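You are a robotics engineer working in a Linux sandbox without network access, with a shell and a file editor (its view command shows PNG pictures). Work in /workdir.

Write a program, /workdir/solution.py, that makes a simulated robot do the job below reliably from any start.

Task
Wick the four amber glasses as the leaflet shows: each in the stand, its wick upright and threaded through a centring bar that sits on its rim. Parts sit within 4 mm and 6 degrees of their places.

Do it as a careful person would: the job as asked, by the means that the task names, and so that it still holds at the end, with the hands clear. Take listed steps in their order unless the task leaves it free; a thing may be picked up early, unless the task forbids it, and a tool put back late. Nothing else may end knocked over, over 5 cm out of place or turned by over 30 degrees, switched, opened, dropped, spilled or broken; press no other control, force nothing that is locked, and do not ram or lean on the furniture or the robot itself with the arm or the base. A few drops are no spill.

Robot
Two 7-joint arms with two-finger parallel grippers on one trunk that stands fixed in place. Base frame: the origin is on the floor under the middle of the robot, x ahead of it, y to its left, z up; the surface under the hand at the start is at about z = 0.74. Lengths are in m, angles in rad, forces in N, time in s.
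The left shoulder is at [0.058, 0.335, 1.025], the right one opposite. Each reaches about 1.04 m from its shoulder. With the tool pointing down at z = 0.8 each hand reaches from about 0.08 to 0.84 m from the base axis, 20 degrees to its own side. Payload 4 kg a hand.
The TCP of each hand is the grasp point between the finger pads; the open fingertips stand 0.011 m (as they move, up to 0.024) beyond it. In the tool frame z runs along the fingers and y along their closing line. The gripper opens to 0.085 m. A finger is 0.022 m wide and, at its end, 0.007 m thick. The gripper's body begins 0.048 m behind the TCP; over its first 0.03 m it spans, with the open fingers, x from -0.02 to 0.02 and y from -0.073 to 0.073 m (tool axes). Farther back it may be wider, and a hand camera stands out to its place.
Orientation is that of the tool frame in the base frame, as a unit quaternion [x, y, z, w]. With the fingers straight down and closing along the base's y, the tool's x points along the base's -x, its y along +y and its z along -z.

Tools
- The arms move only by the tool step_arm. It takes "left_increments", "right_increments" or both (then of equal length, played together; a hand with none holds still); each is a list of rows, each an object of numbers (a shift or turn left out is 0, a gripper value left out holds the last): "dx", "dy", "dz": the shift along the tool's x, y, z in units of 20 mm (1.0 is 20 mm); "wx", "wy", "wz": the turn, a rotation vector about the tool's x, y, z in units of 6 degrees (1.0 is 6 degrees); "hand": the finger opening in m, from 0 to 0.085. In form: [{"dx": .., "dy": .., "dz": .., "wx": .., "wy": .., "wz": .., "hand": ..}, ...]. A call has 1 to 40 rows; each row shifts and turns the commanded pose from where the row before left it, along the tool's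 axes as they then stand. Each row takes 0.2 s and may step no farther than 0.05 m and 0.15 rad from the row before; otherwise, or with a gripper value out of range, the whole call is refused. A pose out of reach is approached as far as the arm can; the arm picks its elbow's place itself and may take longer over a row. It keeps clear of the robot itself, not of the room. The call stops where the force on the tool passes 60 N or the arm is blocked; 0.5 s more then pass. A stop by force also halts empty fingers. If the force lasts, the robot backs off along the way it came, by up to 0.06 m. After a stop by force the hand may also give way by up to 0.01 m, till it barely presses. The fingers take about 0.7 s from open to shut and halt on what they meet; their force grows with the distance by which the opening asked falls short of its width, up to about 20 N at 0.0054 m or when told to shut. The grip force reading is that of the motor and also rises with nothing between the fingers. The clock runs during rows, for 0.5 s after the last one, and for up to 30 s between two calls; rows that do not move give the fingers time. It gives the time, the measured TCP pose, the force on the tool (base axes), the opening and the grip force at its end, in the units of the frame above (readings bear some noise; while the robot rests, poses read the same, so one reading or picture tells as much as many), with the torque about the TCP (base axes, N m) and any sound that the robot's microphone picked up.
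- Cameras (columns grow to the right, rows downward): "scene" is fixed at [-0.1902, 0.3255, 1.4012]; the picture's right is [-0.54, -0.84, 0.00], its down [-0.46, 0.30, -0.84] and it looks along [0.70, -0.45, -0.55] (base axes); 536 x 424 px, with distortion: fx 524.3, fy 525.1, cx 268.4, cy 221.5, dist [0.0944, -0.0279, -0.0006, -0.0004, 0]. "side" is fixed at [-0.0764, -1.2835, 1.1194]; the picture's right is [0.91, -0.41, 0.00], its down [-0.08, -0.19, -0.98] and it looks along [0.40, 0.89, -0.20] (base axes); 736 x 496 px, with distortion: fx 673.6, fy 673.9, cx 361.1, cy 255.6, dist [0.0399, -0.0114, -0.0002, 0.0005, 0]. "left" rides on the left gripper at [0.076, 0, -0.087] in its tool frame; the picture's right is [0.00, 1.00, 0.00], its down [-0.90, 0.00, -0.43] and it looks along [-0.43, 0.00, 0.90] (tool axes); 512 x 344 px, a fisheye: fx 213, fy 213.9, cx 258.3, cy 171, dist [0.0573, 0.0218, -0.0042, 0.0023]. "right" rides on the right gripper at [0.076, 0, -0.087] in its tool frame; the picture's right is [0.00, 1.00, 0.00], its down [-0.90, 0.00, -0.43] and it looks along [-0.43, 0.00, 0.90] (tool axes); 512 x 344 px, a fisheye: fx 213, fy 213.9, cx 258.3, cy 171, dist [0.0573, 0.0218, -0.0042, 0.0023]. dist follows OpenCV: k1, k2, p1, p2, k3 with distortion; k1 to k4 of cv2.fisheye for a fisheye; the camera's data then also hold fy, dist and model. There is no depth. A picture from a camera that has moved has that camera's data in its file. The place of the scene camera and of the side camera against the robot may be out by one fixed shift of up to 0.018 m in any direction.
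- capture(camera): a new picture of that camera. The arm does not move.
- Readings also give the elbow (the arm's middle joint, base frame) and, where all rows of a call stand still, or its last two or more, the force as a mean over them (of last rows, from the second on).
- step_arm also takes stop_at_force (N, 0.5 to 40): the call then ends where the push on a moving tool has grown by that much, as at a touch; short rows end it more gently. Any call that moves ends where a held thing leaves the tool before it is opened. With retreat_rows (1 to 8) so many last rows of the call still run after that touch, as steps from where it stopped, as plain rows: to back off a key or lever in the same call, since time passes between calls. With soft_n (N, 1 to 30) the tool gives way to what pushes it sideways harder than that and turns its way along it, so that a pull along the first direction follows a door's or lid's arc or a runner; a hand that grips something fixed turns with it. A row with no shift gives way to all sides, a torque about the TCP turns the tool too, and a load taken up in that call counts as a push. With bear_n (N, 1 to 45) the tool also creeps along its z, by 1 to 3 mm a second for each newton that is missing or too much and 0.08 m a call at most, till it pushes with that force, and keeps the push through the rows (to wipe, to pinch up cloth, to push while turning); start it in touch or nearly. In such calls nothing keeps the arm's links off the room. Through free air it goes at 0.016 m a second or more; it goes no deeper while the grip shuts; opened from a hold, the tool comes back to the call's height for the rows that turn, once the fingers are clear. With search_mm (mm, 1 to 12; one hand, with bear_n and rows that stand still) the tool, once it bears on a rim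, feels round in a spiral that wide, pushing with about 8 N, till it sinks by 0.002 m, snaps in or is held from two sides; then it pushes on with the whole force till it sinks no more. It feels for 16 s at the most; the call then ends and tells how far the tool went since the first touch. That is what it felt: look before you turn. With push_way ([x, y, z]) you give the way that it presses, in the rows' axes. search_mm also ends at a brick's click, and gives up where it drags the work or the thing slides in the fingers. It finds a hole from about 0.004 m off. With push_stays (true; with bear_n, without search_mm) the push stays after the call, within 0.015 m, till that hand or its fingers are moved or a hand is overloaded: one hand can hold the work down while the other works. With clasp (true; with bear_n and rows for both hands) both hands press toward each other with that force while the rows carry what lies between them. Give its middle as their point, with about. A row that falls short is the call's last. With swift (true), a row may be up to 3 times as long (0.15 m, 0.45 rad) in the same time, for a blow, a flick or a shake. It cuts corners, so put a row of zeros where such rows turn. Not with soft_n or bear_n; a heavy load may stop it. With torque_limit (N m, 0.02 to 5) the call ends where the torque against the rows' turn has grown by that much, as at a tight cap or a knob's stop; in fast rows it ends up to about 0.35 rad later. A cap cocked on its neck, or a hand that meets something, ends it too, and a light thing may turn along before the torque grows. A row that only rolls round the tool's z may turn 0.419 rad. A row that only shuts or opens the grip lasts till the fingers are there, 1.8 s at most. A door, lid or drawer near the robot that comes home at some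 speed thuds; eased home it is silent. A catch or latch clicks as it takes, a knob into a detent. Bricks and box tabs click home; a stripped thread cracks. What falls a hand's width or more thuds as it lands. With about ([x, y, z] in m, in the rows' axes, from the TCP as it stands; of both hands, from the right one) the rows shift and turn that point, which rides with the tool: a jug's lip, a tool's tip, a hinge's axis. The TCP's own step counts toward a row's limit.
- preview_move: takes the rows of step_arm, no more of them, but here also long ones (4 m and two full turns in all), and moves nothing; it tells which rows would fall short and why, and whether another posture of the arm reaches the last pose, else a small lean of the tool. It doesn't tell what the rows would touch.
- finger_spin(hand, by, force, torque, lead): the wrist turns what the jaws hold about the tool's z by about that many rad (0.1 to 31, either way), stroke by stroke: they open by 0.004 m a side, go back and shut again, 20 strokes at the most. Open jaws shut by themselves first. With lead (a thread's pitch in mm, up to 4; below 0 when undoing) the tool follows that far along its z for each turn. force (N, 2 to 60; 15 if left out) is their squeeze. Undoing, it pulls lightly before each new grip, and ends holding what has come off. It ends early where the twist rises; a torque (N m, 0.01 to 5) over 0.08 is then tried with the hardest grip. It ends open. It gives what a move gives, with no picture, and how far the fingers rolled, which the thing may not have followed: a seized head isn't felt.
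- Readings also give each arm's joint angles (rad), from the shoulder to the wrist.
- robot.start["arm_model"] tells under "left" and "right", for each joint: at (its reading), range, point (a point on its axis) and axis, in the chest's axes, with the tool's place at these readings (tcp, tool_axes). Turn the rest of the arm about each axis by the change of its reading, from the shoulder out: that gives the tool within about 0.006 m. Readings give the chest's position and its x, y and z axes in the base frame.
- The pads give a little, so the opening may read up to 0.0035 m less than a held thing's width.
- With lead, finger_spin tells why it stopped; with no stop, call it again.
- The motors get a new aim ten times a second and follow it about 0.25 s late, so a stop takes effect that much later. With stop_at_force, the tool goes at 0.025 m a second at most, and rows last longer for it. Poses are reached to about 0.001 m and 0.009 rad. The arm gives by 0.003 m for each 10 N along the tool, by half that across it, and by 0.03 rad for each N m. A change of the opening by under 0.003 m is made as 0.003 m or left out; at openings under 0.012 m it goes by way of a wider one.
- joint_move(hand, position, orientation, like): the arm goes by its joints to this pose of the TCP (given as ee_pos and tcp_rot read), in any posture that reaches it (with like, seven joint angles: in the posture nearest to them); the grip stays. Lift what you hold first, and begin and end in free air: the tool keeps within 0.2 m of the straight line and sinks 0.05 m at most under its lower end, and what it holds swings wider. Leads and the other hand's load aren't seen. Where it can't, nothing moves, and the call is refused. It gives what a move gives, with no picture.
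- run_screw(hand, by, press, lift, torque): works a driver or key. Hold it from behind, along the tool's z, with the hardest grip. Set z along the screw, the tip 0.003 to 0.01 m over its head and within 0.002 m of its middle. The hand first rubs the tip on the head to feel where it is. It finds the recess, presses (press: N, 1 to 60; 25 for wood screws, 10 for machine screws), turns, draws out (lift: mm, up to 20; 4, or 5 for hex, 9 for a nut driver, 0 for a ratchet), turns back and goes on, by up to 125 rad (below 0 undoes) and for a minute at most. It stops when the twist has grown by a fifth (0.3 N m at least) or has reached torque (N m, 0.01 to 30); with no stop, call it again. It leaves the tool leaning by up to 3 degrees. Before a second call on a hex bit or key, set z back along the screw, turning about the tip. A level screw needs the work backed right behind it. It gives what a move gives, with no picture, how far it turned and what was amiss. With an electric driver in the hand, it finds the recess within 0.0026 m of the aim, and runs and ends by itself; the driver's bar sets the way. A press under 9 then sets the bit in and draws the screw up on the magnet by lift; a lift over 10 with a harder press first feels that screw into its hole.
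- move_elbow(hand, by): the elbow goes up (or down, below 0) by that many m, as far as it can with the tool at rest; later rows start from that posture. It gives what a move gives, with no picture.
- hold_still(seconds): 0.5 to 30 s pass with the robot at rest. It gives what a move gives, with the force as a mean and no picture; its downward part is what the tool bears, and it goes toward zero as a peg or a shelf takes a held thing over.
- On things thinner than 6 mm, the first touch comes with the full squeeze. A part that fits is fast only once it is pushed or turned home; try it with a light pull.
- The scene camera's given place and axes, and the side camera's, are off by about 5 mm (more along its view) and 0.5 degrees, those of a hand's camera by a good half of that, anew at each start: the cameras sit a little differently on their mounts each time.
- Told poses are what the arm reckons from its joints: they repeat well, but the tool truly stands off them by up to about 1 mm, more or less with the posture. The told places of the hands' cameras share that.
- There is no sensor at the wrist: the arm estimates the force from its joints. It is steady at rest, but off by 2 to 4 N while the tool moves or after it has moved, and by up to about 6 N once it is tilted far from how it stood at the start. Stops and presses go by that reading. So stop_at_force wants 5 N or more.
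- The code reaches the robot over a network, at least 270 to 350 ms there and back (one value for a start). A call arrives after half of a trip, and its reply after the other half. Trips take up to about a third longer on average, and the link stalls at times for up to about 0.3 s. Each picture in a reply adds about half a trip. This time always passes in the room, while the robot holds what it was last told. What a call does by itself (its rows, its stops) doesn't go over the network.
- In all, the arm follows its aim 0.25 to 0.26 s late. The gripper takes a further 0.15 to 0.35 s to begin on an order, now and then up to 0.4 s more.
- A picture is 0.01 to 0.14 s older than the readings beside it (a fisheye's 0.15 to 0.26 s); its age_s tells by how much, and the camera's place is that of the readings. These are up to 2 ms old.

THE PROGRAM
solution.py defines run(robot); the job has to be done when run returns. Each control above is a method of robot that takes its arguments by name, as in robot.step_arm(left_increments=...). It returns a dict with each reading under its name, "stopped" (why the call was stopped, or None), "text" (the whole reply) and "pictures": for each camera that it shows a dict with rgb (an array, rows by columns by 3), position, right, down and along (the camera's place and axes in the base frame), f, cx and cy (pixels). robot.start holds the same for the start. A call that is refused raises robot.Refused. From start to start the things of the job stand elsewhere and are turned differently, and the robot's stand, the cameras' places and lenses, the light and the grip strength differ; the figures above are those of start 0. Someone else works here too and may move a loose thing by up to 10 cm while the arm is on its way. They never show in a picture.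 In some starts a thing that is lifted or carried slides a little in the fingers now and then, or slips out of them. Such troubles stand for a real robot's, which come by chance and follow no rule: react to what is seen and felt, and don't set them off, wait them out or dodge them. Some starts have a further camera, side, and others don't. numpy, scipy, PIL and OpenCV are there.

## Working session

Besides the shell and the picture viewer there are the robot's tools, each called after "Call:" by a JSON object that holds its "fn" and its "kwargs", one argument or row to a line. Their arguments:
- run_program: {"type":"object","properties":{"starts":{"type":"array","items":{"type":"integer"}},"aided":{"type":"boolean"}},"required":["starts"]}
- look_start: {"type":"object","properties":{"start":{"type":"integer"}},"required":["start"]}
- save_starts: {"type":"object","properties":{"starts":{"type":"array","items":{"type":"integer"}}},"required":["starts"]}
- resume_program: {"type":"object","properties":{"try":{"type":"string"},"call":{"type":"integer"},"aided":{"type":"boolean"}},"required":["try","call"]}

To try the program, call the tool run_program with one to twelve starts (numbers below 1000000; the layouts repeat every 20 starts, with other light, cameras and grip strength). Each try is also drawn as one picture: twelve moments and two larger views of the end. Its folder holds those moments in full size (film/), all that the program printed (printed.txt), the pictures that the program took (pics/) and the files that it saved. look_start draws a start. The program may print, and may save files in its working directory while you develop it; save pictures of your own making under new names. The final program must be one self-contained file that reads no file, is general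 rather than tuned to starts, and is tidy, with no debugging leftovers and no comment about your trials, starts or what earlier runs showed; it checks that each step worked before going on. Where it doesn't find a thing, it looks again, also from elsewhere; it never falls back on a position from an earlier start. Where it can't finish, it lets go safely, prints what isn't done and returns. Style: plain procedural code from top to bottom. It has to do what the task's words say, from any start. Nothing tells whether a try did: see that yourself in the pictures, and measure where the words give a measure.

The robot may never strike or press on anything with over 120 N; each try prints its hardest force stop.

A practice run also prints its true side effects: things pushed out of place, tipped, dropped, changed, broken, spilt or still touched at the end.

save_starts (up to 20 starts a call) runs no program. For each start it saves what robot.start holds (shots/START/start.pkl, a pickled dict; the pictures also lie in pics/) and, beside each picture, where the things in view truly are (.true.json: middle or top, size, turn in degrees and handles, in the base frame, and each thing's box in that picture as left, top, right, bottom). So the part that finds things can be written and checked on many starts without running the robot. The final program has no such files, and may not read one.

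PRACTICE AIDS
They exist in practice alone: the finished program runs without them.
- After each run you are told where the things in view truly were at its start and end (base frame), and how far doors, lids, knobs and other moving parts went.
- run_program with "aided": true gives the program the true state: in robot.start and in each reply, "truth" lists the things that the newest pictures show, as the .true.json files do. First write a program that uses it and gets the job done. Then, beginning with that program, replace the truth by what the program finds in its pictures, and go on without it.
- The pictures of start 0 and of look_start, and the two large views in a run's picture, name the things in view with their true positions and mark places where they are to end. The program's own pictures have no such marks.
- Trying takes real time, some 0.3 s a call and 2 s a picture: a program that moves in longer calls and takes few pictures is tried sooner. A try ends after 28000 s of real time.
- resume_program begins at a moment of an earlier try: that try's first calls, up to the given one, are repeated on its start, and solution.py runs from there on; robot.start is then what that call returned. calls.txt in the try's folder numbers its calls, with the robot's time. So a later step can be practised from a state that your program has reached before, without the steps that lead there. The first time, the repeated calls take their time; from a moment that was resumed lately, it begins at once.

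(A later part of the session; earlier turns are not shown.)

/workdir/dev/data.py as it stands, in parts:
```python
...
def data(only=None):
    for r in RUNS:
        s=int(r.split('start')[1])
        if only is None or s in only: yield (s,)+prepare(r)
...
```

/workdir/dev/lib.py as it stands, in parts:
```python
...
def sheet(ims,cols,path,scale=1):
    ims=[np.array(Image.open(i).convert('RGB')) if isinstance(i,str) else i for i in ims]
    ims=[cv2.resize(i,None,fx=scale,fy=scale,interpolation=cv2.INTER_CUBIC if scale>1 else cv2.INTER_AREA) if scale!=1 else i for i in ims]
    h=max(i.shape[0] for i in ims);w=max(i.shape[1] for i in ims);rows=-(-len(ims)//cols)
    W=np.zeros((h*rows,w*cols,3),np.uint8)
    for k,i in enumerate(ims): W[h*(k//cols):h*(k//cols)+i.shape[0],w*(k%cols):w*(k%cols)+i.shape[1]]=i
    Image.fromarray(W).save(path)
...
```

```bash
cd /workdir; ls; ls dev; wc -l dev/*.py; cat dev/p1_vision.py
```

```text
dev
pics
runs
shots
solution.py
start0
v
aided1.py
aided2.py
data.py
head.py
lib.py
motion0.py
p1_vision.py
t2.py
t3.py
t4.py
t_col.py
t_geo.py
t_geo2.py
t_glass.py
t_stand.py
t_survey.py
v1.py
v2.py
  184 dev/aided1.py
  146 dev/aided2.py
   38 dev/data.py
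   32 dev/head.py
   29 dev/lib.py
   58 dev/motion0.py
  351 dev/p1_vision.py
   21 dev/t2.py
    7 dev/t3.py
   10 dev/t4.py
   22 dev/t_col.py
   16 dev/t_geo.py
    5 dev/t_geo2.py
   29 dev/t_glass.py
   21 dev/t_stand.py
   13 dev/t_survey.py
  135 dev/v1.py
  173 dev/v2.py
 1290 total
"""Wick four amber glasses: the glasses go into the stand, a wick into each, and a centring bar over each wick.

The right arm does the work and sees with its hand camera. Poses are 4 x 4 matrices in the base frame;
a thing's own frame has its origin in its middle, x along its length and z towards its top.
"""
import cv2
import numpy as np
from numpy.linalg import inv, norm
from scipy.spatial.transform import Rotation

TABLE = 0.74
SIZE = {  # length, width, height, radius of the corners
    "board": (0.8, 0.32, 0.009, 0.001),
    "stand": (0.32, 0.084, 0.028, 0.008),
    "glass": (0.052, 0.052, 0.055, 0.026),
    "wick": (0.02, 0.02, 0.0855, 0.01),
    "bar": (0.064, 0.016, 0.014, 0.003),
}
POCKETS = (-0.117, -0.039, 0.039, 0.117)  # along the stand
SEAT = {"glass": 0.0295, "wick": 0.0508, "bar": 0.059}  # a part's middle over the stand's middle
LEAST_MATCH = {"board": 0.3, "stand": 0.3, "glass": 0.4, "wick": 0.4, "bar": 0.4}


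# Geometry

def turn(vector):
    return Rotation.from_rotvec(vector).as_matrix()


def spin(x=0.0, y=0.0, z=0.0):
    """Pose turned by so many degrees about z, then about its own y and x."""
    return frame(axes=Rotation.from_euler("ZYX", (z, y, x), degrees=True).as_matrix())


def frame(place=(0, 0, 0), axes=np.eye(3)):
    pose = np.eye(4)
    pose[:3, :3], pose[:3, 3] = axes, place
    return pose


def nudge(six):
    return frame(six[:3], turn(six[3:]))


def carry(pose, points):
    return np.asarray(points, float) @ pose[:3, :3].T + pose[:3, 3]


def tilt(pose):
    return np.degrees(np.arccos(np.clip(pose[2, 2], -1, 1)))


def heading(pose):
    return np.degrees(np.arctan2(pose[1, 0], pose[0, 0]))


def ramp(values, low, high):
    return np.clip((values - low) / (high - low), 0, 1)


def grid(low, high, step, z):
    x, y = np.meshgrid(np.arange(low[0], high[0], step), np.arange(low[1], high[1], step), indexing="ij")
    return np.dstack([x, y, np.full_like(x, z)])


def circle(radius, centre=(0, 0, 0), count=48):
    angles = (np.arange(count) + 0.5) * 2 * np.pi / count
    return np.column_stack([np.cos(angles), np.sin(angles), 0 * angles]) * radius + centre


def footprint(kind, z, grow=0.0):
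    """Corner points of a thing's level section, grown on all sides."""
    length, width, _, corner = SIZE[kind]
    corner = max(corner + grow, 0.001)
    points = circle(corner, (0, 0, z), 32)
    points[:, :2] += np.sign(points[:, :2]) * (np.array([length, width]) / 2 + grow - corner)
    return points


def spread(corners, count):
    """Evenly spaced points round a closed polygon, and its directions there."""
    sides = np.roll(corners, -1, axis=0) - corners
    lengths = norm(sides, axis=1)
    at = (np.arange(count) + 0.5) / count * lengths.sum()
    side = np.searchsorted(np.cumsum(lengths), at)
    ways = sides[side] / lengths[side, None]
    return corners[side] + ways * (at - (np.cumsum(lengths) - lengths)[side])[:, None], ways


def gap(kind, pose, points):
    """Distance of points from a thing, below zero inside it."""
    length, width, height, corner = SIZE[kind]
    local = np.abs(carry(inv(pose), points)) - (length / 2 - corner, width / 2 - corner, height / 2)
    around = norm(np.maximum(local[..., :2], 0), axis=-1) + np.minimum(local[..., :2].max(-1), 0) - corner
    above = local[..., 2]
    return np.hypot(np.maximum(around, 0), np.maximum(above, 0)) + np.minimum(np.maximum(around, above), 0)


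# Pictures

def pixels(view, points):
    """Fisheye pixels of points given in the camera's frame."""
    off = np.hypot(points[..., 0], points[..., 1]) + 1e-12
    angle = np.arctan2(off, points[..., 2])
    scale = angle * np.polyval(view["lens"], angle ** 2) / off
    return view["middle"] + view["focal"] * points[..., :2] * scale[..., None]


def project(view, points):
    return pixels(view, carry(inv(view["pose"]), points))


def sample(image, uv, smooth=cv2.INTER_LINEAR):
    flat = np.asarray(uv, np.float32).reshape(-1, uv.shape[-2], 2)
    return cv2.remap(image, flat, None, smooth).reshape(uv.shape[:-1] + image.shape[2:])


def make_view(picture, mount):
    """A picture with colours relative to the blue board's, and a mask of what the black fingers leave clear."""
    axes = np.column_stack([picture[key] for key in ("right", "down", "along")])
    view = {"pose": frame(picture["position"], Rotation.from_matrix(axes).as_matrix()) @ mount,
            "focal": np.array([picture["f"], picture["fy"]]), "middle": np.array([picture["cx"], picture["cy"]]),
            "lens": np.r_[picture["dist"][::-1], 1]}
    rgb = cv2.GaussianBlur(picture["rgb"].astype(np.float32), (0, 0), 0.6)
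    ground = sample(rgb, project(view, grid((0.25, -0.6), (0.65, 0.3), 0.01, TABLE))).reshape(-1, 3) + 1
    ground = ground[ground.min(1) >= 0.45 * np.percentile(ground.min(1), 95)]
    blueness = ground[:, 2] / ground[:, 0]
    view["colour"] = rgb / np.median(ground[blueness >= np.percentile(blueness, 65)], axis=0)
    black = (view["colour"].max(2) < 0.42).astype(np.uint8)
    view["clear"] = 1 - cv2.dilate(cv2.erode(black, np.ones((9, 9))), np.ones((13, 13))).astype(np.float32)
    return view


def evidence(kind, view):
    """How much each pixel looks like this kind of thing, from 0 to 1."""
    colour = view["colour"]
    if kind == "wick":
        background = cv2.medianBlur(np.clip(colour * 128, 0, 255).astype(np.uint8), 15) / np.float32(128)
        return ramp(norm(colour - background, axis=2), 0.06, 0.2)
    red, green, blue = cv2.split(colour / (colour.sum(2, keepdims=True) + 0.2))
    pink = ramp(red + blue - 2 * green, 0.07, 0.15) * ramp(red - green, 0.05, 0.1) * ramp(blue - green, -0.02, 0.0)
    return {"bar": pink,
            "glass": ramp(red - green, 0.045, 0.08) * ramp(colour[..., 1], 0.95, 0.8) * (1 - pink),
            "stand": ramp(red - blue, 0.09, 0.16) * ramp(green - blue, 0.04, 0.08),
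            "board": ramp(np.abs(red - blue) + np.abs(green - blue), 0.09, 0.05)}[kind]


def contrast(cue, inner, outer):
    """How clearly two colours differ in the way that the cue names; 1 is plain to see."""
    if cue == "any":
        return 5 * norm(inner - outer, axis=-1)
    if cue in ("amber", "hollow"):
        inner, outer = (12 * (c[..., 0] - c[..., 2]) / (c[..., 0] + c[..., 2] + 0.1) - 1.2 * c.sum(-1)
                        for c in (inner, outer))
        return inner - outer if cue == "amber" else outer - inner
    return (inner - outer) @ {"warm": (4, 0, -4), "dark": (-3, -3, -3), "pink": (3.5, -7, 3.5), "blue": (-6, -1, 3)}[cue]


# Fitting a thing's edges to pictures

def line(points, cue, width=0.0):
    """A mark to look for: an edge through these points or, given a width, a stripe."""
    ways = np.gradient(points, axis=0)
    return points, ways / norm(ways, axis=1)[:, None], points.mean(0), cue, width


def outline(sections, eye, cue, count):
    """The mark that the outline of a convex body makes as seen from the eye."""
    body = np.vstack(sections)
    rays = body - eye
    axes = np.linalg.svd(rays.mean(0)[None])[2]
    flat = rays @ axes[1:].T / np.abs(rays @ axes[0])[:, None]
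    hull = cv2.convexHull((flat * 1000).astype(np.float32), returnPoints=False)[:, 0]
    return *spread(body[hull], count), body.mean(0), cue, 0.0


def marks(kind, eye):
    """The marks that a thing shows to an eye, all in the thing's own frame."""
    if kind == "board":
        return [(*spread(footprint(kind, 0.0045), 160), np.zeros(3), "blue", 0.0)]
    if kind == "stand":
        pockets = [line(circle(0.0261, (x, 0, 0.0125)), "dark") for x in POCKETS]
        return [outline([footprint(kind, z) for z in (-0.014, 0.014)], eye, "warm", 140)] + pockets
    if kind == "glass":
        rim, lip, foot = circle(0.0258, (0, 0, 0.0273)), circle(0.0233, (0, 0, 0.0273)), circle(0.0234, (0, 0, -0.0275))
        if eye[2] > 0.05:
            return [line(rim, "amber"), line(lip, "hollow"), outline([rim, foot], eye, "any", 40)]
        return [outline([rim, foot], eye, "amber", 100)]
    if kind == "bar":
        hole = circle(0.0022, (0, 0, 0.007), 12) if eye[2] > 0 else circle(0.0052, (0, 0, -0.002), 12)
        return [outline([footprint(kind, z, -0.00015) for z in (-0.002, 0.0068)], eye, "pink", 70), line(hole, "dark")]
    rod = line(np.linspace((0, 0, -0.03), (0, 0, 0.041), 30), "any", 0.003)
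    return [rod, line(circle(0.01, (0, 0, -0.042), 20), "any")]


def trace(view, seen, mark, reach):
    """Seek a mark up to reach pixels to both sides of where the pose seen by the camera puts it."""
    points, ways, inside, cue, width = mark
    placed = carry(seen, points)
    uv = pixels(view, placed)
    across = (pixels(view, carry(seen, points + 1e-4 * ways)) - uv)[:, ::-1] * (1, -1)
    across /= norm(across, axis=1)[:, None] + 1e-12
    across[np.sum(across * (uv - pixels(view, carry(seen, inside))), axis=1) < 0] *= -1
    steps = np.arange(-reach, reach + 0.01, 0.25)

    def colours(shift):
        spots = uv[:, None] + across[:, None] * (steps[:, None] + np.reshape(shift, (-1, 1, 1)))
        return sample(view["colour"], spots, cv2.INTER_CUBIC)

    if width:
        half = np.maximum(0.5 * width * view["focal"][0] / norm(placed, axis=1), 0.7)
        core = (colours(-0.4 * half) + colours(0.4 * half)) / 2
        answer = np.minimum(contrast(cue, core, colours(-half - 1)), contrast(cue, core, colours(half + 1)))
    else:
        answer = contrast(cue, colours(-0.8), colours(0.8))
    best = np.argmax(answer * (1 - 0.3 * (steps / reach) ** 2), axis=1)
    inner = np.clip(best, 1, len(steps) - 2)
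    before, peak, after = (answer[np.arange(len(uv)), inner + k] for k in (-1, 0, 1))
    fraction = np.clip(0.5 * (before - after) / np.minimum(before - 2 * peak + after, -1e-6), -1, 1)
    found = uv + across * (steps[inner] + 0.25 * fraction)[:, None]
    clear = sample(view["clear"], uv) * sample(view["clear"], found)
    return points, found, across, np.clip(peak - 0.15, 0, 1) * (best == inner) * clear, clear


def fit(kind, views, guess, slack, reaches=(7, 5, 4, 3, 2, 1.5)):
    """Refine a pose until the thing's marks lie on the pictures' edges.

    slack is how far the guess may be out: three shifts and three turns in the thing's frame, and
    perhaps six more for the camera's mount. Gives the pose, the share of marks met and the mount.
    """
    slack = np.r_[slack, np.zeros(12 - len(slack))]
    free, change = np.flatnonzero(slack), np.zeros(12)

    def seen(change):
        mount, pose = nudge(change[6:]), guess @ nudge(change[:6])
        return [inv(view["pose"] @ mount) @ pose for view in views]

    def misses(change):
        return np.concatenate([np.sum((pixels(view, carry(pose, points)) - found) * across, axis=1)
                               for view, pose, (points, found, across, _, _) in zip(views, seen(change), traces)])

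    for reach in reaches:
        traces = []
        for view, pose in zip(views, seen(change)):
            traced = [trace(view, pose, mark, reach) for mark in marks(kind, inv(pose)[:3, 3])]
            traces.append([np.concatenate(column) for column in zip(*traced)])
        strength, clear = (np.concatenate([traced[k] for traced in traces]) for k in (3, 4))
        miss = misses(change)
        slope = np.column_stack([(misses(change + 1e-5 * np.eye(12)[k]) - miss) / 1e-5 for k in free])
        step = np.zeros(len(free))
        for _ in range(6):
            weight = strength / (1 + ((miss + slope @ step) / (0.3 * reach)) ** 2) ** 2
            step = -np.linalg.solve(slope.T * weight @ slope + np.diag(slack[free] ** -2.0),
                                    slope.T @ (weight * miss) + change[free] / slack[free] ** 2)
        change[free] += step
    met = strength @ np.exp(-((miss + slope @ step) / 0.8) ** 2) / max(clear.sum(), 0.5 * len(clear) / len(views))
    return guess @ nudge(change[:6]), met, nudge(change[6:])


# Finding things

def rests(kind, floor, leaning=False):
    """Rough poses, over the origin, in which a thing may rest on a floor at this height."""
    middle = frame((0, 0, floor + SIZE[kind][2] / 2))
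    if kind == "wick" and leaning:
        return [middle] + [frame((0, 0, floor + 0.04)) @ spin(y=lean, z=way)
                           for lean in (8, 16, 24, 32, 40) for way in range(0, 360, 12)]
    if kind == "wick":
        return [middle] + [frame((0, 0, floor + 0.006)) @ spin(y=95.5, z=way) for way in range(0, 360, 5)]
    return [middle @ spin(z=way) for way in range(0, 180, {"board": 2, "stand": 3, "glass": 180, "bar": 10}[kind])]


def likelihood(kind, views, low, high, step, poses):
    """For each spot of a grid, how well the views' colours bear out the best of the poses, and which that is."""
    if kind == "wick":
        inside = np.linspace((0, 0, -0.034), (0, 0, 0.038), 13)
        outside = np.vstack([inside[::2] + (0, side, 0) for side in (-0.007, 0.007)])
    else:
        heights = {"board": [0.004], "stand": [0.012], "glass": [-0.01, 0.012], "bar": [0.002]}[kind]
        margin = {"board": 0.012, "stand": 0.008, "glass": 0.011, "bar": 0.005}[kind]
        inside, outside = (np.vstack([spread(footprint(kind, z, grow), 32 // len(heights))[0] for z in heights])
                           for grow in (-margin, 1.3 * margin))
    points = np.vstack([inside, outside])
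    weights = np.r_[np.full(len(inside), 1 / len(inside)), np.full(len(outside), -0.5 / len(outside))]
    border = int(norm(points, axis=1).max() / step) + 2
    masks = [np.dstack([evidence(kind, view) * view["clear"], view["clear"]]) for view in views]
    layers, best, which = {}, -1.0, 0
    for number, pose in enumerate(poses):
        score = 0.0
        for (x, y, z), weight in zip(carry(pose, points), weights):
            level = round(z / 0.002)
            if level not in layers:
                spots = grid(low - border * step, high + border * step, step, level * 0.002)
                total = sum(sample(mask, project(view, spots)) for view, mask in zip(views, masks))
                layers[level] = total[..., 0] / np.maximum(total[..., 1], min(len(views), 1.5))
            layer, row, column = layers[level], border + round(x / step), border + round(y / step)
            score = score + float(weight) * layer[row:row + len(layer) - 2 * border,
                                                  column:column + layer.shape[1] - 2 * border]
        best, which = np.maximum(best, score), np.where(score > best, number, which)
    return best, which


def lugs_seen(views, pose):
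    """How pink the two lugs of a bar at this pose look in the view that shows them least."""
    tips = carry(pose, [(x, y, -0.0055) for x in (-0.021, 0.021) for y in (-0.003, 0.003)])
    return min(sample(evidence("bar", view), project(view, tips)).mean() for view in views)


def settle(kind, views, rough):
    """The best pose of a thing near a rough one, whichever side it has up, and its match."""
    if kind in ("board", "stand"):
        return fit(kind, views, rough, (0.02, 0.02, 0.002, 0, 0, 0.05), (10, 8, 6, 4, 3, 2, 1.5))[:2]
    views = sorted(views, key=lambda view: norm(view["pose"][:3, 3] - rough[:3, 3]))[:4]
    sides = {"glass": [spin(), spin(x=180)] + [spin(y=lean, z=way) for lean, step in ((25, 60), (90, 30))
                                               for way in range(0, 360, step)],
             "wick": [spin()] if tilt(rough) < 60 else [spin(), spin(y=169)],
             "bar": [spin(x=roll) for roll in (0, 180, 90, -90)]}[kind]
    slack = (0.01, 0.01, 0.01, 0.03, 0.15, 0.2) if kind == "bar" else (0.01, 0.01, 0.01, 0.2, 0.2, 0)
    fits = []
    for side in sides:
        pose, match, _ = fit(kind, views, rough @ side, slack)
        fits.append((match + (0.1 * lugs_seen(views, pose) if kind == "bar" else 0), match, pose))
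        if kind == "glass" and match > 0.62 and tilt(pose) < 5:
            break
    _, match, pose = max(fits, key=lambda entry: entry[0])
    return pose, match


def find(kind, views, low, high, poses, most, others=()):
    """Poses of the things of a kind, at most so many, between two corners and clear of the other things."""
    step = {"board": 0.01, "stand": 0.005, "glass": 0.004, "bar": 0.003, "wick": 0.0015}[kind]
    low, high = np.array(low), np.array(high)
    score, which = likelihood(kind, views, low, high, step, poses)
    spots = low + step * np.dstack(np.indices(score.shape))
    centres = np.dstack([spots, np.array(poses)[which, 2, 3]])
    for other in others:
        score[gap(*other, centres) < 0.004] = 0
    found = []
    for _ in range(2 * most + 3):
        peak = np.unravel_index(np.argmax(score), score.shape)
        if score[peak] < 0.3 or len(found) == most:
            break
        rough = frame((*spots[peak], 0)) @ poses[which[peak]]
        pose, match = settle(kind, views, rough)
        find.log.append((kind, float(score[peak]), match, pose))
        score[gap(kind, rough, centres) < 0.005] = 0
        if match > LEAST_MATCH[kind] and all(gap(kind, known, pose[:3, 3]) > 0.003 for known in found):
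            score[gap(kind, pose, centres) < 0.005] = 0
            found.append(pose)
    return found
find.log=[]
```

```bash
cd /workdir; cat dev/data.py; cat dev/t_survey.py; cat dev/lib.py
```

```text
import sys; sys.path.insert(0,'/workdir/dev')
from lib import *
from p1_vision import *
import os,time
np.set_printoptions(precision=2,suppress=True,linewidth=220)
RUNS+=sorted(glob.glob('/workdir/runs/008_*'))
NAME={'glass':'amber glass','wick':'long wick','bar':'centring bar','stand':'pouring stand','board':'blue work board'}
def tpose(t): return frame(t['centre'])@spin(z=t['yaw'])
def tcp(l): h=l['cam']; return frame(l['last'][h+'_ee_pos'],Rotation.from_quat(l['last'][h+'_tcp_rot']).as_matrix())
def prepare(r):
    L=logof(r); S=tpose([t for l in L for t in l['truth'] if 'stand' in t['name']][0]); M={}
    for h,loose in(('right',[.01,.01,.002,0,0,.05]),('left',[.0003,.0003,.0003,0,0,.003])):
        V=[make_view(l['pic'],np.eye(4)) for l in L if l['tag']=='cal' and l['cam']==h]
        S,m,M[h]=fit('stand',V,S,loose+[.004]*3+[.007]*3,(8,6,5,4,3,2,2,1.5,1.5))
    for l in L:
        if l['cam'] in M: l['view']=make_view(l['pic'],M[l['cam']])
    return L,S
def nearest(l,name,p=None):
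    T=[t for t in l['truth'] if NAME[name]==t['name']]; p=tcp(l)[:3,3] if p is None else p
    return min(T,key=lambda t:norm(t['centre']-p)) if T else None
def truths(ls,kind): return list({tuple(t['centre']):t for l in ls for t in l['truth'] if t['name']==NAME[kind]}.values())
def draw(view,pose,kind,size=70,scale=4):
    c=project(view,pose[:3,3]); x0,y0=int(c[0])-size//2,int(c[1])-size//2
    A=np.array([[scale,0,-x0*scale+(scale-1)/2],[0,scale,-y0*scale+(scale-1)/2]],float)
    im=cv2.warpAffine(np.clip(view['colour']*[125,150,170],0,255).astype(np.uint8),A,(size*scale,size*scale),flags=cv2.INTER_CUBIC)
    for m in marks(kind,(inv(pose)@view['pose'])[:3,3]):
        for u in project(view,carry(pose,m[0])): cv2.circle(im,tuple(np.round(A@np.r_[u,1]).astype(int).tolist()),1,(0,255,0),-1)
    return im
def data(only=None):
    for r in RUNS:
        s=int(r.split('start')[1])
        if only is None or s in only: yield (s,)+prepare(r)
def report(kind,T):
    out=[];T=list(T)
    for k,sc,m,P in find.log:
        t=min(T,key=lambda t:norm(t['centre']-P[:3,3])) if T else None; d=norm(t['centre']-P[:3,3])*1e3 if t else 999
        out.append('%.2f/%.2f '%(sc,m)+('d%.0f t%.0f%s'%(d,tilt(P),'(%d)'%t['tilt'] if t['tilt']>2 else '') if d<20 else 'FALSE'+(str(P[:3,3]) if m>LEAST_MATCH[k] else '')))
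    find.log.clear(); return kind+': '+', '.join(out)
from data import *
for s,L,S in data([int(a) for a in sys.argv[1:]] or None):
  for tag in('survey','survey2'):
    ls=[l for l in L if l['tag']==tag]
    if not ls: continue
    V=[l['view'] for l in ls]; t0=time.time(); line_=[]
    B=find('board',V,(0.3,-0.4),(0.7,0.1),rests('board',TABLE),1); line_.append(report('board',truths(L[:5],'board')))
    low,high=B[0][:2,3]-(.23,.48),B[0][:2,3]+(.23,.52)
    St=find('stand',V,low,high,rests('stand',.749),1); line_.append(report('stand',truths(L[:5],'stand')))
    others=[('stand',St[0])]
    for k in('glass','bar','wick'):
        P=find(k,V,low,high,rests(k,.749)+(rests(k,.74) if k=='wick' else []),4,others); others+=[(k,p) for p in P]; line_.append(report(k,truths(ls,k)))
    print(s,len(V),'%.0fs'%(time.time()-t0),' | '.join(line_))
import numpy as np, cv2, json, pickle, glob
from PIL import Image
from scipy.spatial.transform import Rotation as Rot
def load(path):
    p=json.load(open(path[:-4]+'.json')); p['rgb']=np.array(Image.open(path).convert('RGB'))
    for k in('position','right','down','along','dist'): p[k]=np.array(p[k],float)
    return p
def proj(p,X):
    X=np.asarray(X,float); R=np.array([p['right'],p['down'],p['along']]); c=(X-p['position'])@R.T
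    if p['model']=='fisheye':
        r=np.hypot(c[...,0],c[...,1])+1e-12; t=np.arctan2(r,c[...,2]); k=p['dist']; t2=t*t
        d=t*(1+t2*(k[0]+t2*(k[1]+t2*(k[2]+t2*k[3]))))/r
        return np.stack([p['cx']+p['f']*d*c[...,0],p['cy']+p['fy']*d*c[...,1]],-1)
    x=c[...,0]/c[...,2];y=c[...,1]/c[...,2];k=p['dist'];r2=x*x+y*y;s=1+k[0]*r2+k[1]*r2*r2
    return np.stack([p['cx']+p['f']*(x*s+2*k[2]*x*y+k[3]*(r2+2*x*x)),p['cy']+p['fy']*(y*s+k[2]*(r2+2*y*y)+2*k[3]*x*y)],-1)
def ortho(p,x0,x1,y0,y1,z,res=0.0005):
    xs=np.arange(x1,x0,-res);ys=np.arange(y1,y0,-res)
    X=np.stack(np.broadcast_arrays(xs[:,None],ys[None,:],z),-1)
    uv=proj(p,X).astype(np.float32)
    return cv2.remap(p['rgb'],uv[...,0],uv[...,1],cv2.INTER_CUBIC)
def sheet(ims,cols,path,scale=1):
    ims=[np.array(Image.open(i).convert('RGB')) if isinstance(i,str) else i for i in ims]
    ims=[cv2.resize(i,None,fx=scale,fy=scale,interpolation=cv2.INTER_CUBIC if scale>1 else cv2.INTER_AREA) if scale!=1 else i for i in ims]
    h=max(i.shape[0] for i in ims);w=max(i.shape[1] for i in ims);rows=-(-len(ims)//cols)
    W=np.zeros((h*rows,w*cols,3),np.uint8)
    for k,i in enumerate(ims): W[h*(k//cols):h*(k//cols)+i.shape[0],w*(k%cols):w*(k%cols)+i.shape[1]]=i
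    Image.fromarray(W).save(path)
RUNS=sorted(glob.glob('/workdir/runs/005_start0')+glob.glob('/workdir/runs/006_*')+glob.glob('/workdir/runs/007_*'),key=lambda r:int(r.split('start')[1]))
def logof(r): return pickle.load(open(r+'/log.pkl','rb'))
```

```bash
cd /workdir; cat dev/aided1.py
```

```text
import numpy as np, pickle, time, json, cv2
from scipy.spatial.transform import Rotation as Rot
import builtins
LOG=open('dev_log.txt','w')
def print(*a): builtins.print(*a,file=LOG)
DOWN=Rot.from_quat([0,1,0,0]).as_matrix()
SH={'left':np.array([0.058,0.335,1.025]),'right':np.array([0.058,-0.335,1.025])}
def turn(v): return Rot.from_rotvec(v).as_matrix()
def pose(p,R=np.eye(3)):
    T=np.eye(4);T[:3,:3]=R;T[:3,3]=p;return T
def down(yaw,pitch=0,roll=0):
    return turn([0,0,np.radians(yaw)])@DOWN@turn([0,np.radians(pitch),0])@turn([np.radians(roll),0,0])
def split(hand,T):
    z=T[:3,2]; ax=np.cross([0,0,-1],z); s=np.linalg.norm(ax)
    sw=ax/(s+1e-12)*np.arctan2(s,-z[2])
    Rz=turn(-sw)@T[:3,:3]@DOWN.T; yaw=np.arctan2(Rz[1,0],Rz[0,0])
    w=T[:3,3]-0.31*z-SH[hand]; az=np.arctan2(w[1],w[0])
    mid=az+(2.6 if hand=='left' else -2.6)
    return sw,mid+(yaw-mid+np.pi)%(2*np.pi)-np.pi
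class Dev:
    def __init__(s,robot):
        s.robot=robot; s.log=[]; s.last=robot.start; s.truth={}
        s.yaw={h:split(h,s.tcp(h))[1] for h in SH}; s.n=0
    def tcp(s,h): return pose(s.last[h+'_ee_pos'],Rot.from_quat(s.last[h+'_tcp_rot']).as_matrix())
    def rows(s,h,targets,step=0.035):
        A=s.tcp(h); sw0,y0=split(h,A); y0+=2*np.pi*round((s.yaw[h]-y0)/(2*np.pi)); rows=[]
        for B in targets:
            sw1,y1=split(h,B); p0=A[:3,3].copy()
            n=max(1,int(np.ceil(max(np.linalg.norm(B[:3,3]-p0)/step,(abs(y1-y0)+np.linalg.norm(sw1-sw0))/0.145))))
            for k in range(1,n+1):
                t=k/n; C=pose(p0+(B[:3,3]-p0)*t,turn(sw0+(sw1-sw0)*t)@turn([0,0,y0+(y1-y0)*t])@DOWN)
                d=np.linalg.inv(A)@C; v=np.r_[d[:3,3]/0.02,np.degrees(Rot.from_matrix(d[:3,:3]).as_rotvec())/6]
                rows.append((dict(zip(('dx','dy','dz','wx','wy','wz'),map(float,v))),y0+(y1-y0)*t)); A=C
            sw0,y0=sw1,y1
        return rows
    def ok(s,h,*targets):
        r=s.robot.preview_move(**{h+'_increments':[x for x,_ in s.rows(h,targets,0.045)][:40]})
        return r['text']
    def move(s,h,*targets,grip=None,step=0.035,still=0,**kw):
        rows=s.rows(h,targets,step) if targets else []
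        rows+=[({'dx':0.0},rows[-1][1] if rows else s.yaw[h]) for _ in range(still)]
        if grip is not None:
            for r,_ in rows: r['hand']=grip
        for i in range(0,len(rows),40):
            part=rows[i:i+40]
            r=s.robot.step_arm(**{h+'_increments':[x for x,_ in part]},**kw); s.last=r; s.n+=1
            y=split(h,s.tcp(h))[1]; ref=(s.yaw[h]+part[-1][1])/2 if r['stopped'] else part[-1][1]
            s.yaw[h]=y+2*np.pi*round((ref-y)/(2*np.pi))
            if r['stopped']: break
        T=s.tcp(h); B=targets[-1] if targets else T
        print(s.n,h[0],np.round(B[:3,3],4),round(np.degrees(s.yaw[h])),'err',np.round((T[:3,3]-B[:3,3])*1000,1),round(np.degrees(Rot.from_matrix(T[:3,:3]@B[:3,:3].T).magnitude()),1),'F',r[h+'_wrist_force'],'w',r[h+'_width'],r[h+'_gripper_force'],'q',np.round(r[h+'_joint angles'],1),r['clock'])
        t=r['text'].split('chest axes')[1].split('\n')[1:]
        extra={k:v for k,v in r.items() if k not in s.robot.start and 'allow' not in k and 'stopped' not in k}
        extra={k:v for k,v in extra.items() if 'mean' not in k}
        if t or extra: print('   >>',[x[:150].replace('; the commanded pose now lies on the row','') for x in t],extra)
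        if any('out of reach' in k for k in extra) and np.linalg.norm(T[:3,3]-B[:3,3])>0.01: raise RuntimeError('short')
        return r
    def cap(s,c,tag=''):
        r=s.robot.capture(camera=c); s.n+=1
        p=dict(r['pictures'][c])
        s.log.append(dict(tag=tag,cam=c,n=s.n,pic=p,truth=r.get('truth'),last={k:v for k,v in s.last.items() if k not in('pictures','truth','text')}))
        return r
    def save(s): pickle.dump(s.log,open('log.pkl','wb'))
def job(D):
    robot=D.robot; move,cap=D.move,D.cap
    W={n:[t for t in robot.start['truth'] if t['name']==n] for n in('amber glass','long wick','centring bar','pouring stand')}
    def see(h,tag):
        r=cap(h,tag)
        for n in W:
            L=[t for t in r['truth'] if t['name']==n]; old=list(W[n]); new=[]
            for t in L:
                m=[o for o in old if np.linalg.norm(np.subtract(o['centre'],t['centre']))<0.0025]
                if m: old.remove(m[0]); W[n][W[n].index(m[0])]=t
                else: new.append(t)
            for t in new:
                if old:
                    o=min(old,key=lambda o:np.linalg.norm(np.subtract(o['centre'],t['centre']))); old.remove(o); W[n][W[n].index(o)]=t
                    print('      changed',tag,n,o['centre'],'->',t['centre'],t['yaw'],t['tilt'])
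                else: W[n].append(t)
    def near(n,p): return min(W[n],key=lambda t:np.linalg.norm(np.subtract(t['centre'],p)))
    def pockets():
        t=W['pouring stand'][0]; a=np.radians(t['yaw'])
        return [np.array(t['centre'][:2])+k*0.078*np.array([np.cos(a),np.sin(a)]) for k in(-1.5,-.5,.5,1.5)]
    def at(xy,z,R): return pose([xy[0],xy[1],z],R)
    def up(h,z):
        T=D.tcp(h); T[2,3]=max(z,T[2,3]); return T
    def lean(h,xy,yaw):
        v=np.array(xy[:2])-SH[h][:2]; d=np.linalg.norm(v); a=max(0,0.25-d)/0.31
        return turn(np.array([-v[1],v[0],0])/d*a)@down(yaw)
    PARK={'left':pose([0.38,0.28,1.05],down(180)),'right':pose([0.40,-0.48,1.05],down(-150))}
    for h,p,like in(('right',[0.47,-0.42,1.02],[-0.2,0.35,0,1.6,0,1.2,0.2]),('left',[0.47,0.17,1.02],[0.38,0.4,0,1.55,0,1.2,-0.38])):
        r=robot.joint_move(hand=h,position=p,orientation=[1,0,0,0],like=like); D.last=r; D.n+=1
        D.yaw[h]=np.pi if h=='left' else -np.pi
        print('joint_move',r[h+'_ee_pos'],r[h+'_joint angles'],r[h+'_wrist_force'],r['clock'],r['text'].split('chest axes')[1].split('\n')[1:])
        see(h,'survey')
    c=np.array(W['pouring stand'][0]['centre'])
    for dy,z,R in((0.08,.87,down(165)),(0.08,.87,down(90,-25)),(0.08,.87,down(0))):
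        move('left',at(c+[0,dy,0],z,R)); see('left','cal')
    move('left',up('left',0.95),PARK['left'])
    move('right',pose([0.47,-0.13,1.02],down(-180))); see('right','survey')
    for dy,z,R in((0,.87,down(-180)),(0,.87,down(-90,-25)),(0,.87,down(0)),(0,.87,down(0,25)),(-0.03,.88,down(-90))):
        move('right',at(c+[0,dy,0],z,R)); see('right','cal')
    cur='right'
    def use(h):
        nonlocal cur
        if h!=cur: move(cur,up(cur,0.95),PARK[cur]); cur=h
    def held(h,n,lo):
        return D.last[h+'_width']>lo and np.linalg.norm(np.subtract(near(n,D.tcp(h)[:3,3])['centre'],D.tcp(h)[:3,3]))<0.07
    def placed(t): return min(np.linalg.norm(t['centre'][:2]-p) for p in pockets())<0.01
    for it in range(7):
        todo=[t for t in W['amber glass'] if not placed(t) and t['tilt']<5]
        if not todo: break
        g=min(todo,key=lambda t:t['centre'][1])
        free=[p for p in pockets() if np.linalg.norm(near('amber glass',[*p,.79])['centre'][:2]-p)>0.01]
        h='right' if np.linalg.norm(g['centre'][:2]-SH['right'][:2])<0.66 and (g['centre'][1]<0.06 or len(free)>2) else 'left'; use(h)
        P=free[-1] if h=='right' else free[0]
        others=[t['centre'] for t in W['amber glass'] if t is not g]
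        def clear(y):
            v=down(y)[:2,1]*0.045
            return min(0.08,min(np.linalg.norm(np.array(g['centre'][:2])+s*v-o[:2]) for s in(1,-1) for o in others))-abs(abs(y)-90)*1e-5
        yaw=max([(1 if h=='left' else -1)*y for y in range(15,180,15)],key=clear); R=down(yaw)
        move(h,up(h,0.87),at(g['centre'],0.87,R),grip=0.08); see(h,'glass')
        g2=near('amber glass',g['centre'])
        if np.linalg.norm(np.subtract(g2['centre'],g['centre']))>0.003: continue
        r=move(h,at(g['centre'],g['centre'][2]+0.019,R),step=0.015); see(h,'glass_low')
        move(h,grip=0.044,still=2)
        Rp=down(90 if h=='left' else -90)
        r=move(h,up(h,0.875),at(P,0.875,Rp),at(P,0.835,Rp)); see(h,'gheld')
        if not held(h,'amber glass',0.047): print('LOST glass'); cap('scene','lost'); move(h,up(h,0.9),grip=0.08); see(h,'lost'); continue
        t=near('amber glass',D.tcp(h)[:3,3]); off=np.array(t['centre'])-D.tcp(h)[:3,3]; print('   inhand',np.round(off*1000,1),t['tilt'])
        P=min(pockets(),key=lambda p:np.linalg.norm(p-P))
        move(h,at(P-off[:2],0.808-off[2],Rp))
        move(h,at(P-off[:2],0.787-off[2],Rp),step=0.004,stop_at_force=8)
        if D.tcp(h)[2,3]+off[2]>0.797:
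            print('NOT IN'); move(h,still=2,bear_n=8,search_mm=4)
        move(h,grip=0.07,still=2)
        move(h,up(h,0.87)); see(h,'gplaced')
    use('right'); h='right'
    for it in range(7):
        todo=[t for t in W['long wick'] if not placed(t) and t['tilt']<5]
        free=[p for p in pockets() if np.linalg.norm(near('long wick',[*p,.81])['centre'][:2]-p)>0.01 and np.linalg.norm(near('amber glass',[*p,.79])['centre'][:2]-p)<0.01]
        if not todo or not free: break
        w=max(todo,key=lambda t:t['centre'][1]); P=free[0]; R=down(-20)
        move(h,up(h,0.9),at(w['centre'],0.9,down(-90)),grip=0.04); see(h,'wick')
        move(h,at(w['centre'],0.875,R)); see(h,'wick')
        if np.linalg.norm(np.subtract(near('long wick',w['centre'])['centre'],w['centre']))>0.003: continue
        move(h,at(w['centre'],w['centre'][2]+0.039,R),step=0.015)
        move(h,grip=0.0,still=3)
        move(h,up(h,0.95),at(P,0.95,down(0)),at(P,0.92,down(0))); see(h,'wheld')
        if not held(h,'long wick',0.0015): print('LOST wick'); cap('scene','lost'); move(h,up(h,0.92),grip=0.08); see(h,'lost'); continue
        t=near('long wick',D.tcp(h)[:3,3]); off=np.array(t['centre'])-D.tcp(h)[:3,3]; print('   inhand',np.round(off*1000,1),t['tilt'])
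        move(h,at(P-off[:2],0.822-off[2],down(0)))
        move(h,at(P-off[:2],0.809-off[2],down(0)),step=0.003,stop_at_force=5)
        move(h,grip=0.03,still=3)
        move(h,up(h,0.895)); see(h,'wplaced')
        move(h,at(P,0.895,down(-90))); see(h,'wplaced')
    for it in range(7):
        todo=[t for t in W['centring bar'] if not placed(t) and t['tilt']<5]
        free=[p for p in pockets() if np.linalg.norm(near('centring bar',[*p,.82])['centre'][:2]-p)>0.01 and np.linalg.norm(near('long wick',[*p,.81])['centre'][:2]-p)<0.01]
        if not todo or not free: break
        b=max(todo,key=lambda t:t['centre'][1]); P=free[0]
        yaw=(b['yaw']+170)%180-170
        if b['centre'][0]>c[0]+0.04 or (yaw>-80 and 0): yaw=b['yaw']%180-180 if abs(b['yaw']%180-90)>1 else -90
        R=lean(h,b['centre'],yaw)
        move(h,up(h,0.9),at(b['centre'],0.9,R),grip=0.035); see(h,'bar')
        move(h,at(b['centre'],0.82,R)); see(h,'bar')
        if np.linalg.norm(np.subtract(near('centring bar',b['centre'])['centre'],b['centre']))>0.003: continue
        move(h,pose(np.array(b['centre'])+[0,0,-0.0015]-R[:,2]*0.024,R),step=0.015)
        move(h,grip=0.008,still=3)
        move(h,up(h,0.9),at(P,0.9,down(0))); see(h,'bheld')
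        if not held(h,'centring bar',0.012): print('LOST bar'); cap('scene','lost'); move(h,up(h,0.9),grip=0.08); see(h,'lost'); continue
        t=near('centring bar',D.tcp(h)[:3,3]); off=np.array(t['centre'])-D.tcp(h)[:3,3]; print('   inhand',np.round(off*1000,1),t['tilt'],t['yaw'])
        tip=np.array(near('long wick',[*P,.81])['centre'][:2])
        move(h,at(tip-off[:2],0.862-off[2],down(0)))
        r=move(h,at(tip-off[:2],0.84-off[2],down(0)),at(P-off[:2],0.832-off[2],down(0)),at(P-off[:2],0.817-off[2],down(0)),step=0.004,stop_at_force=6)
        print('   bar centre z',D.tcp(h)[2,3]+off[2])
        move(h,grip=0.026,still=3)
        move(h,up(h,0.895)); see(h,'bplaced')
    move(h,up(h,0.97),at(c,0.97,down(0)),grip=0.085); see(h,'end')
    for n in []: print(n,[(t['centre'],t['yaw'],t['tilt']) for t in W[n]])
def run(robot):
    D=Dev(robot)
    try: job(D)
    finally: D.save(); LOG.close()
```

```bash
cd /workdir; cat > dev/t_show.py <<'E'
from data import *
ims=[]
for s,L,S in data([1,6]):
    for tag,n in(('survey',1),('wick',2),('wplaced',1)):
        ls=[l for l in L if l['tag']==tag and l['cam']=='right'][-n:]
        ims+=[l['pic']['rgb'] for l in ls]
sheet(ims,4,'v/a.png')
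E
cd dev && python t_show.py 2>&1 | tail -3; sed -i 's#v/a.png#/workdir/v/a.png#' t_show.py; python t_show.py; ls /workdir/runs/007_start6 /workdir/runs/008_start18
```

```text
    fp = builtins.open(filename, "w+b")
FileNotFoundError: [Errno 2] No such file or directory: 'v/a.png'
/workdir/runs/007_start6:
calls.txt
dev_log.txt
film
film.png
log.pkl
pics
printed.txt
solution.py

/workdir/runs/008_start18:
calls.txt
dev_log.txt
film
film.png
log.pkl
pics
printed.txt
solution.py
```

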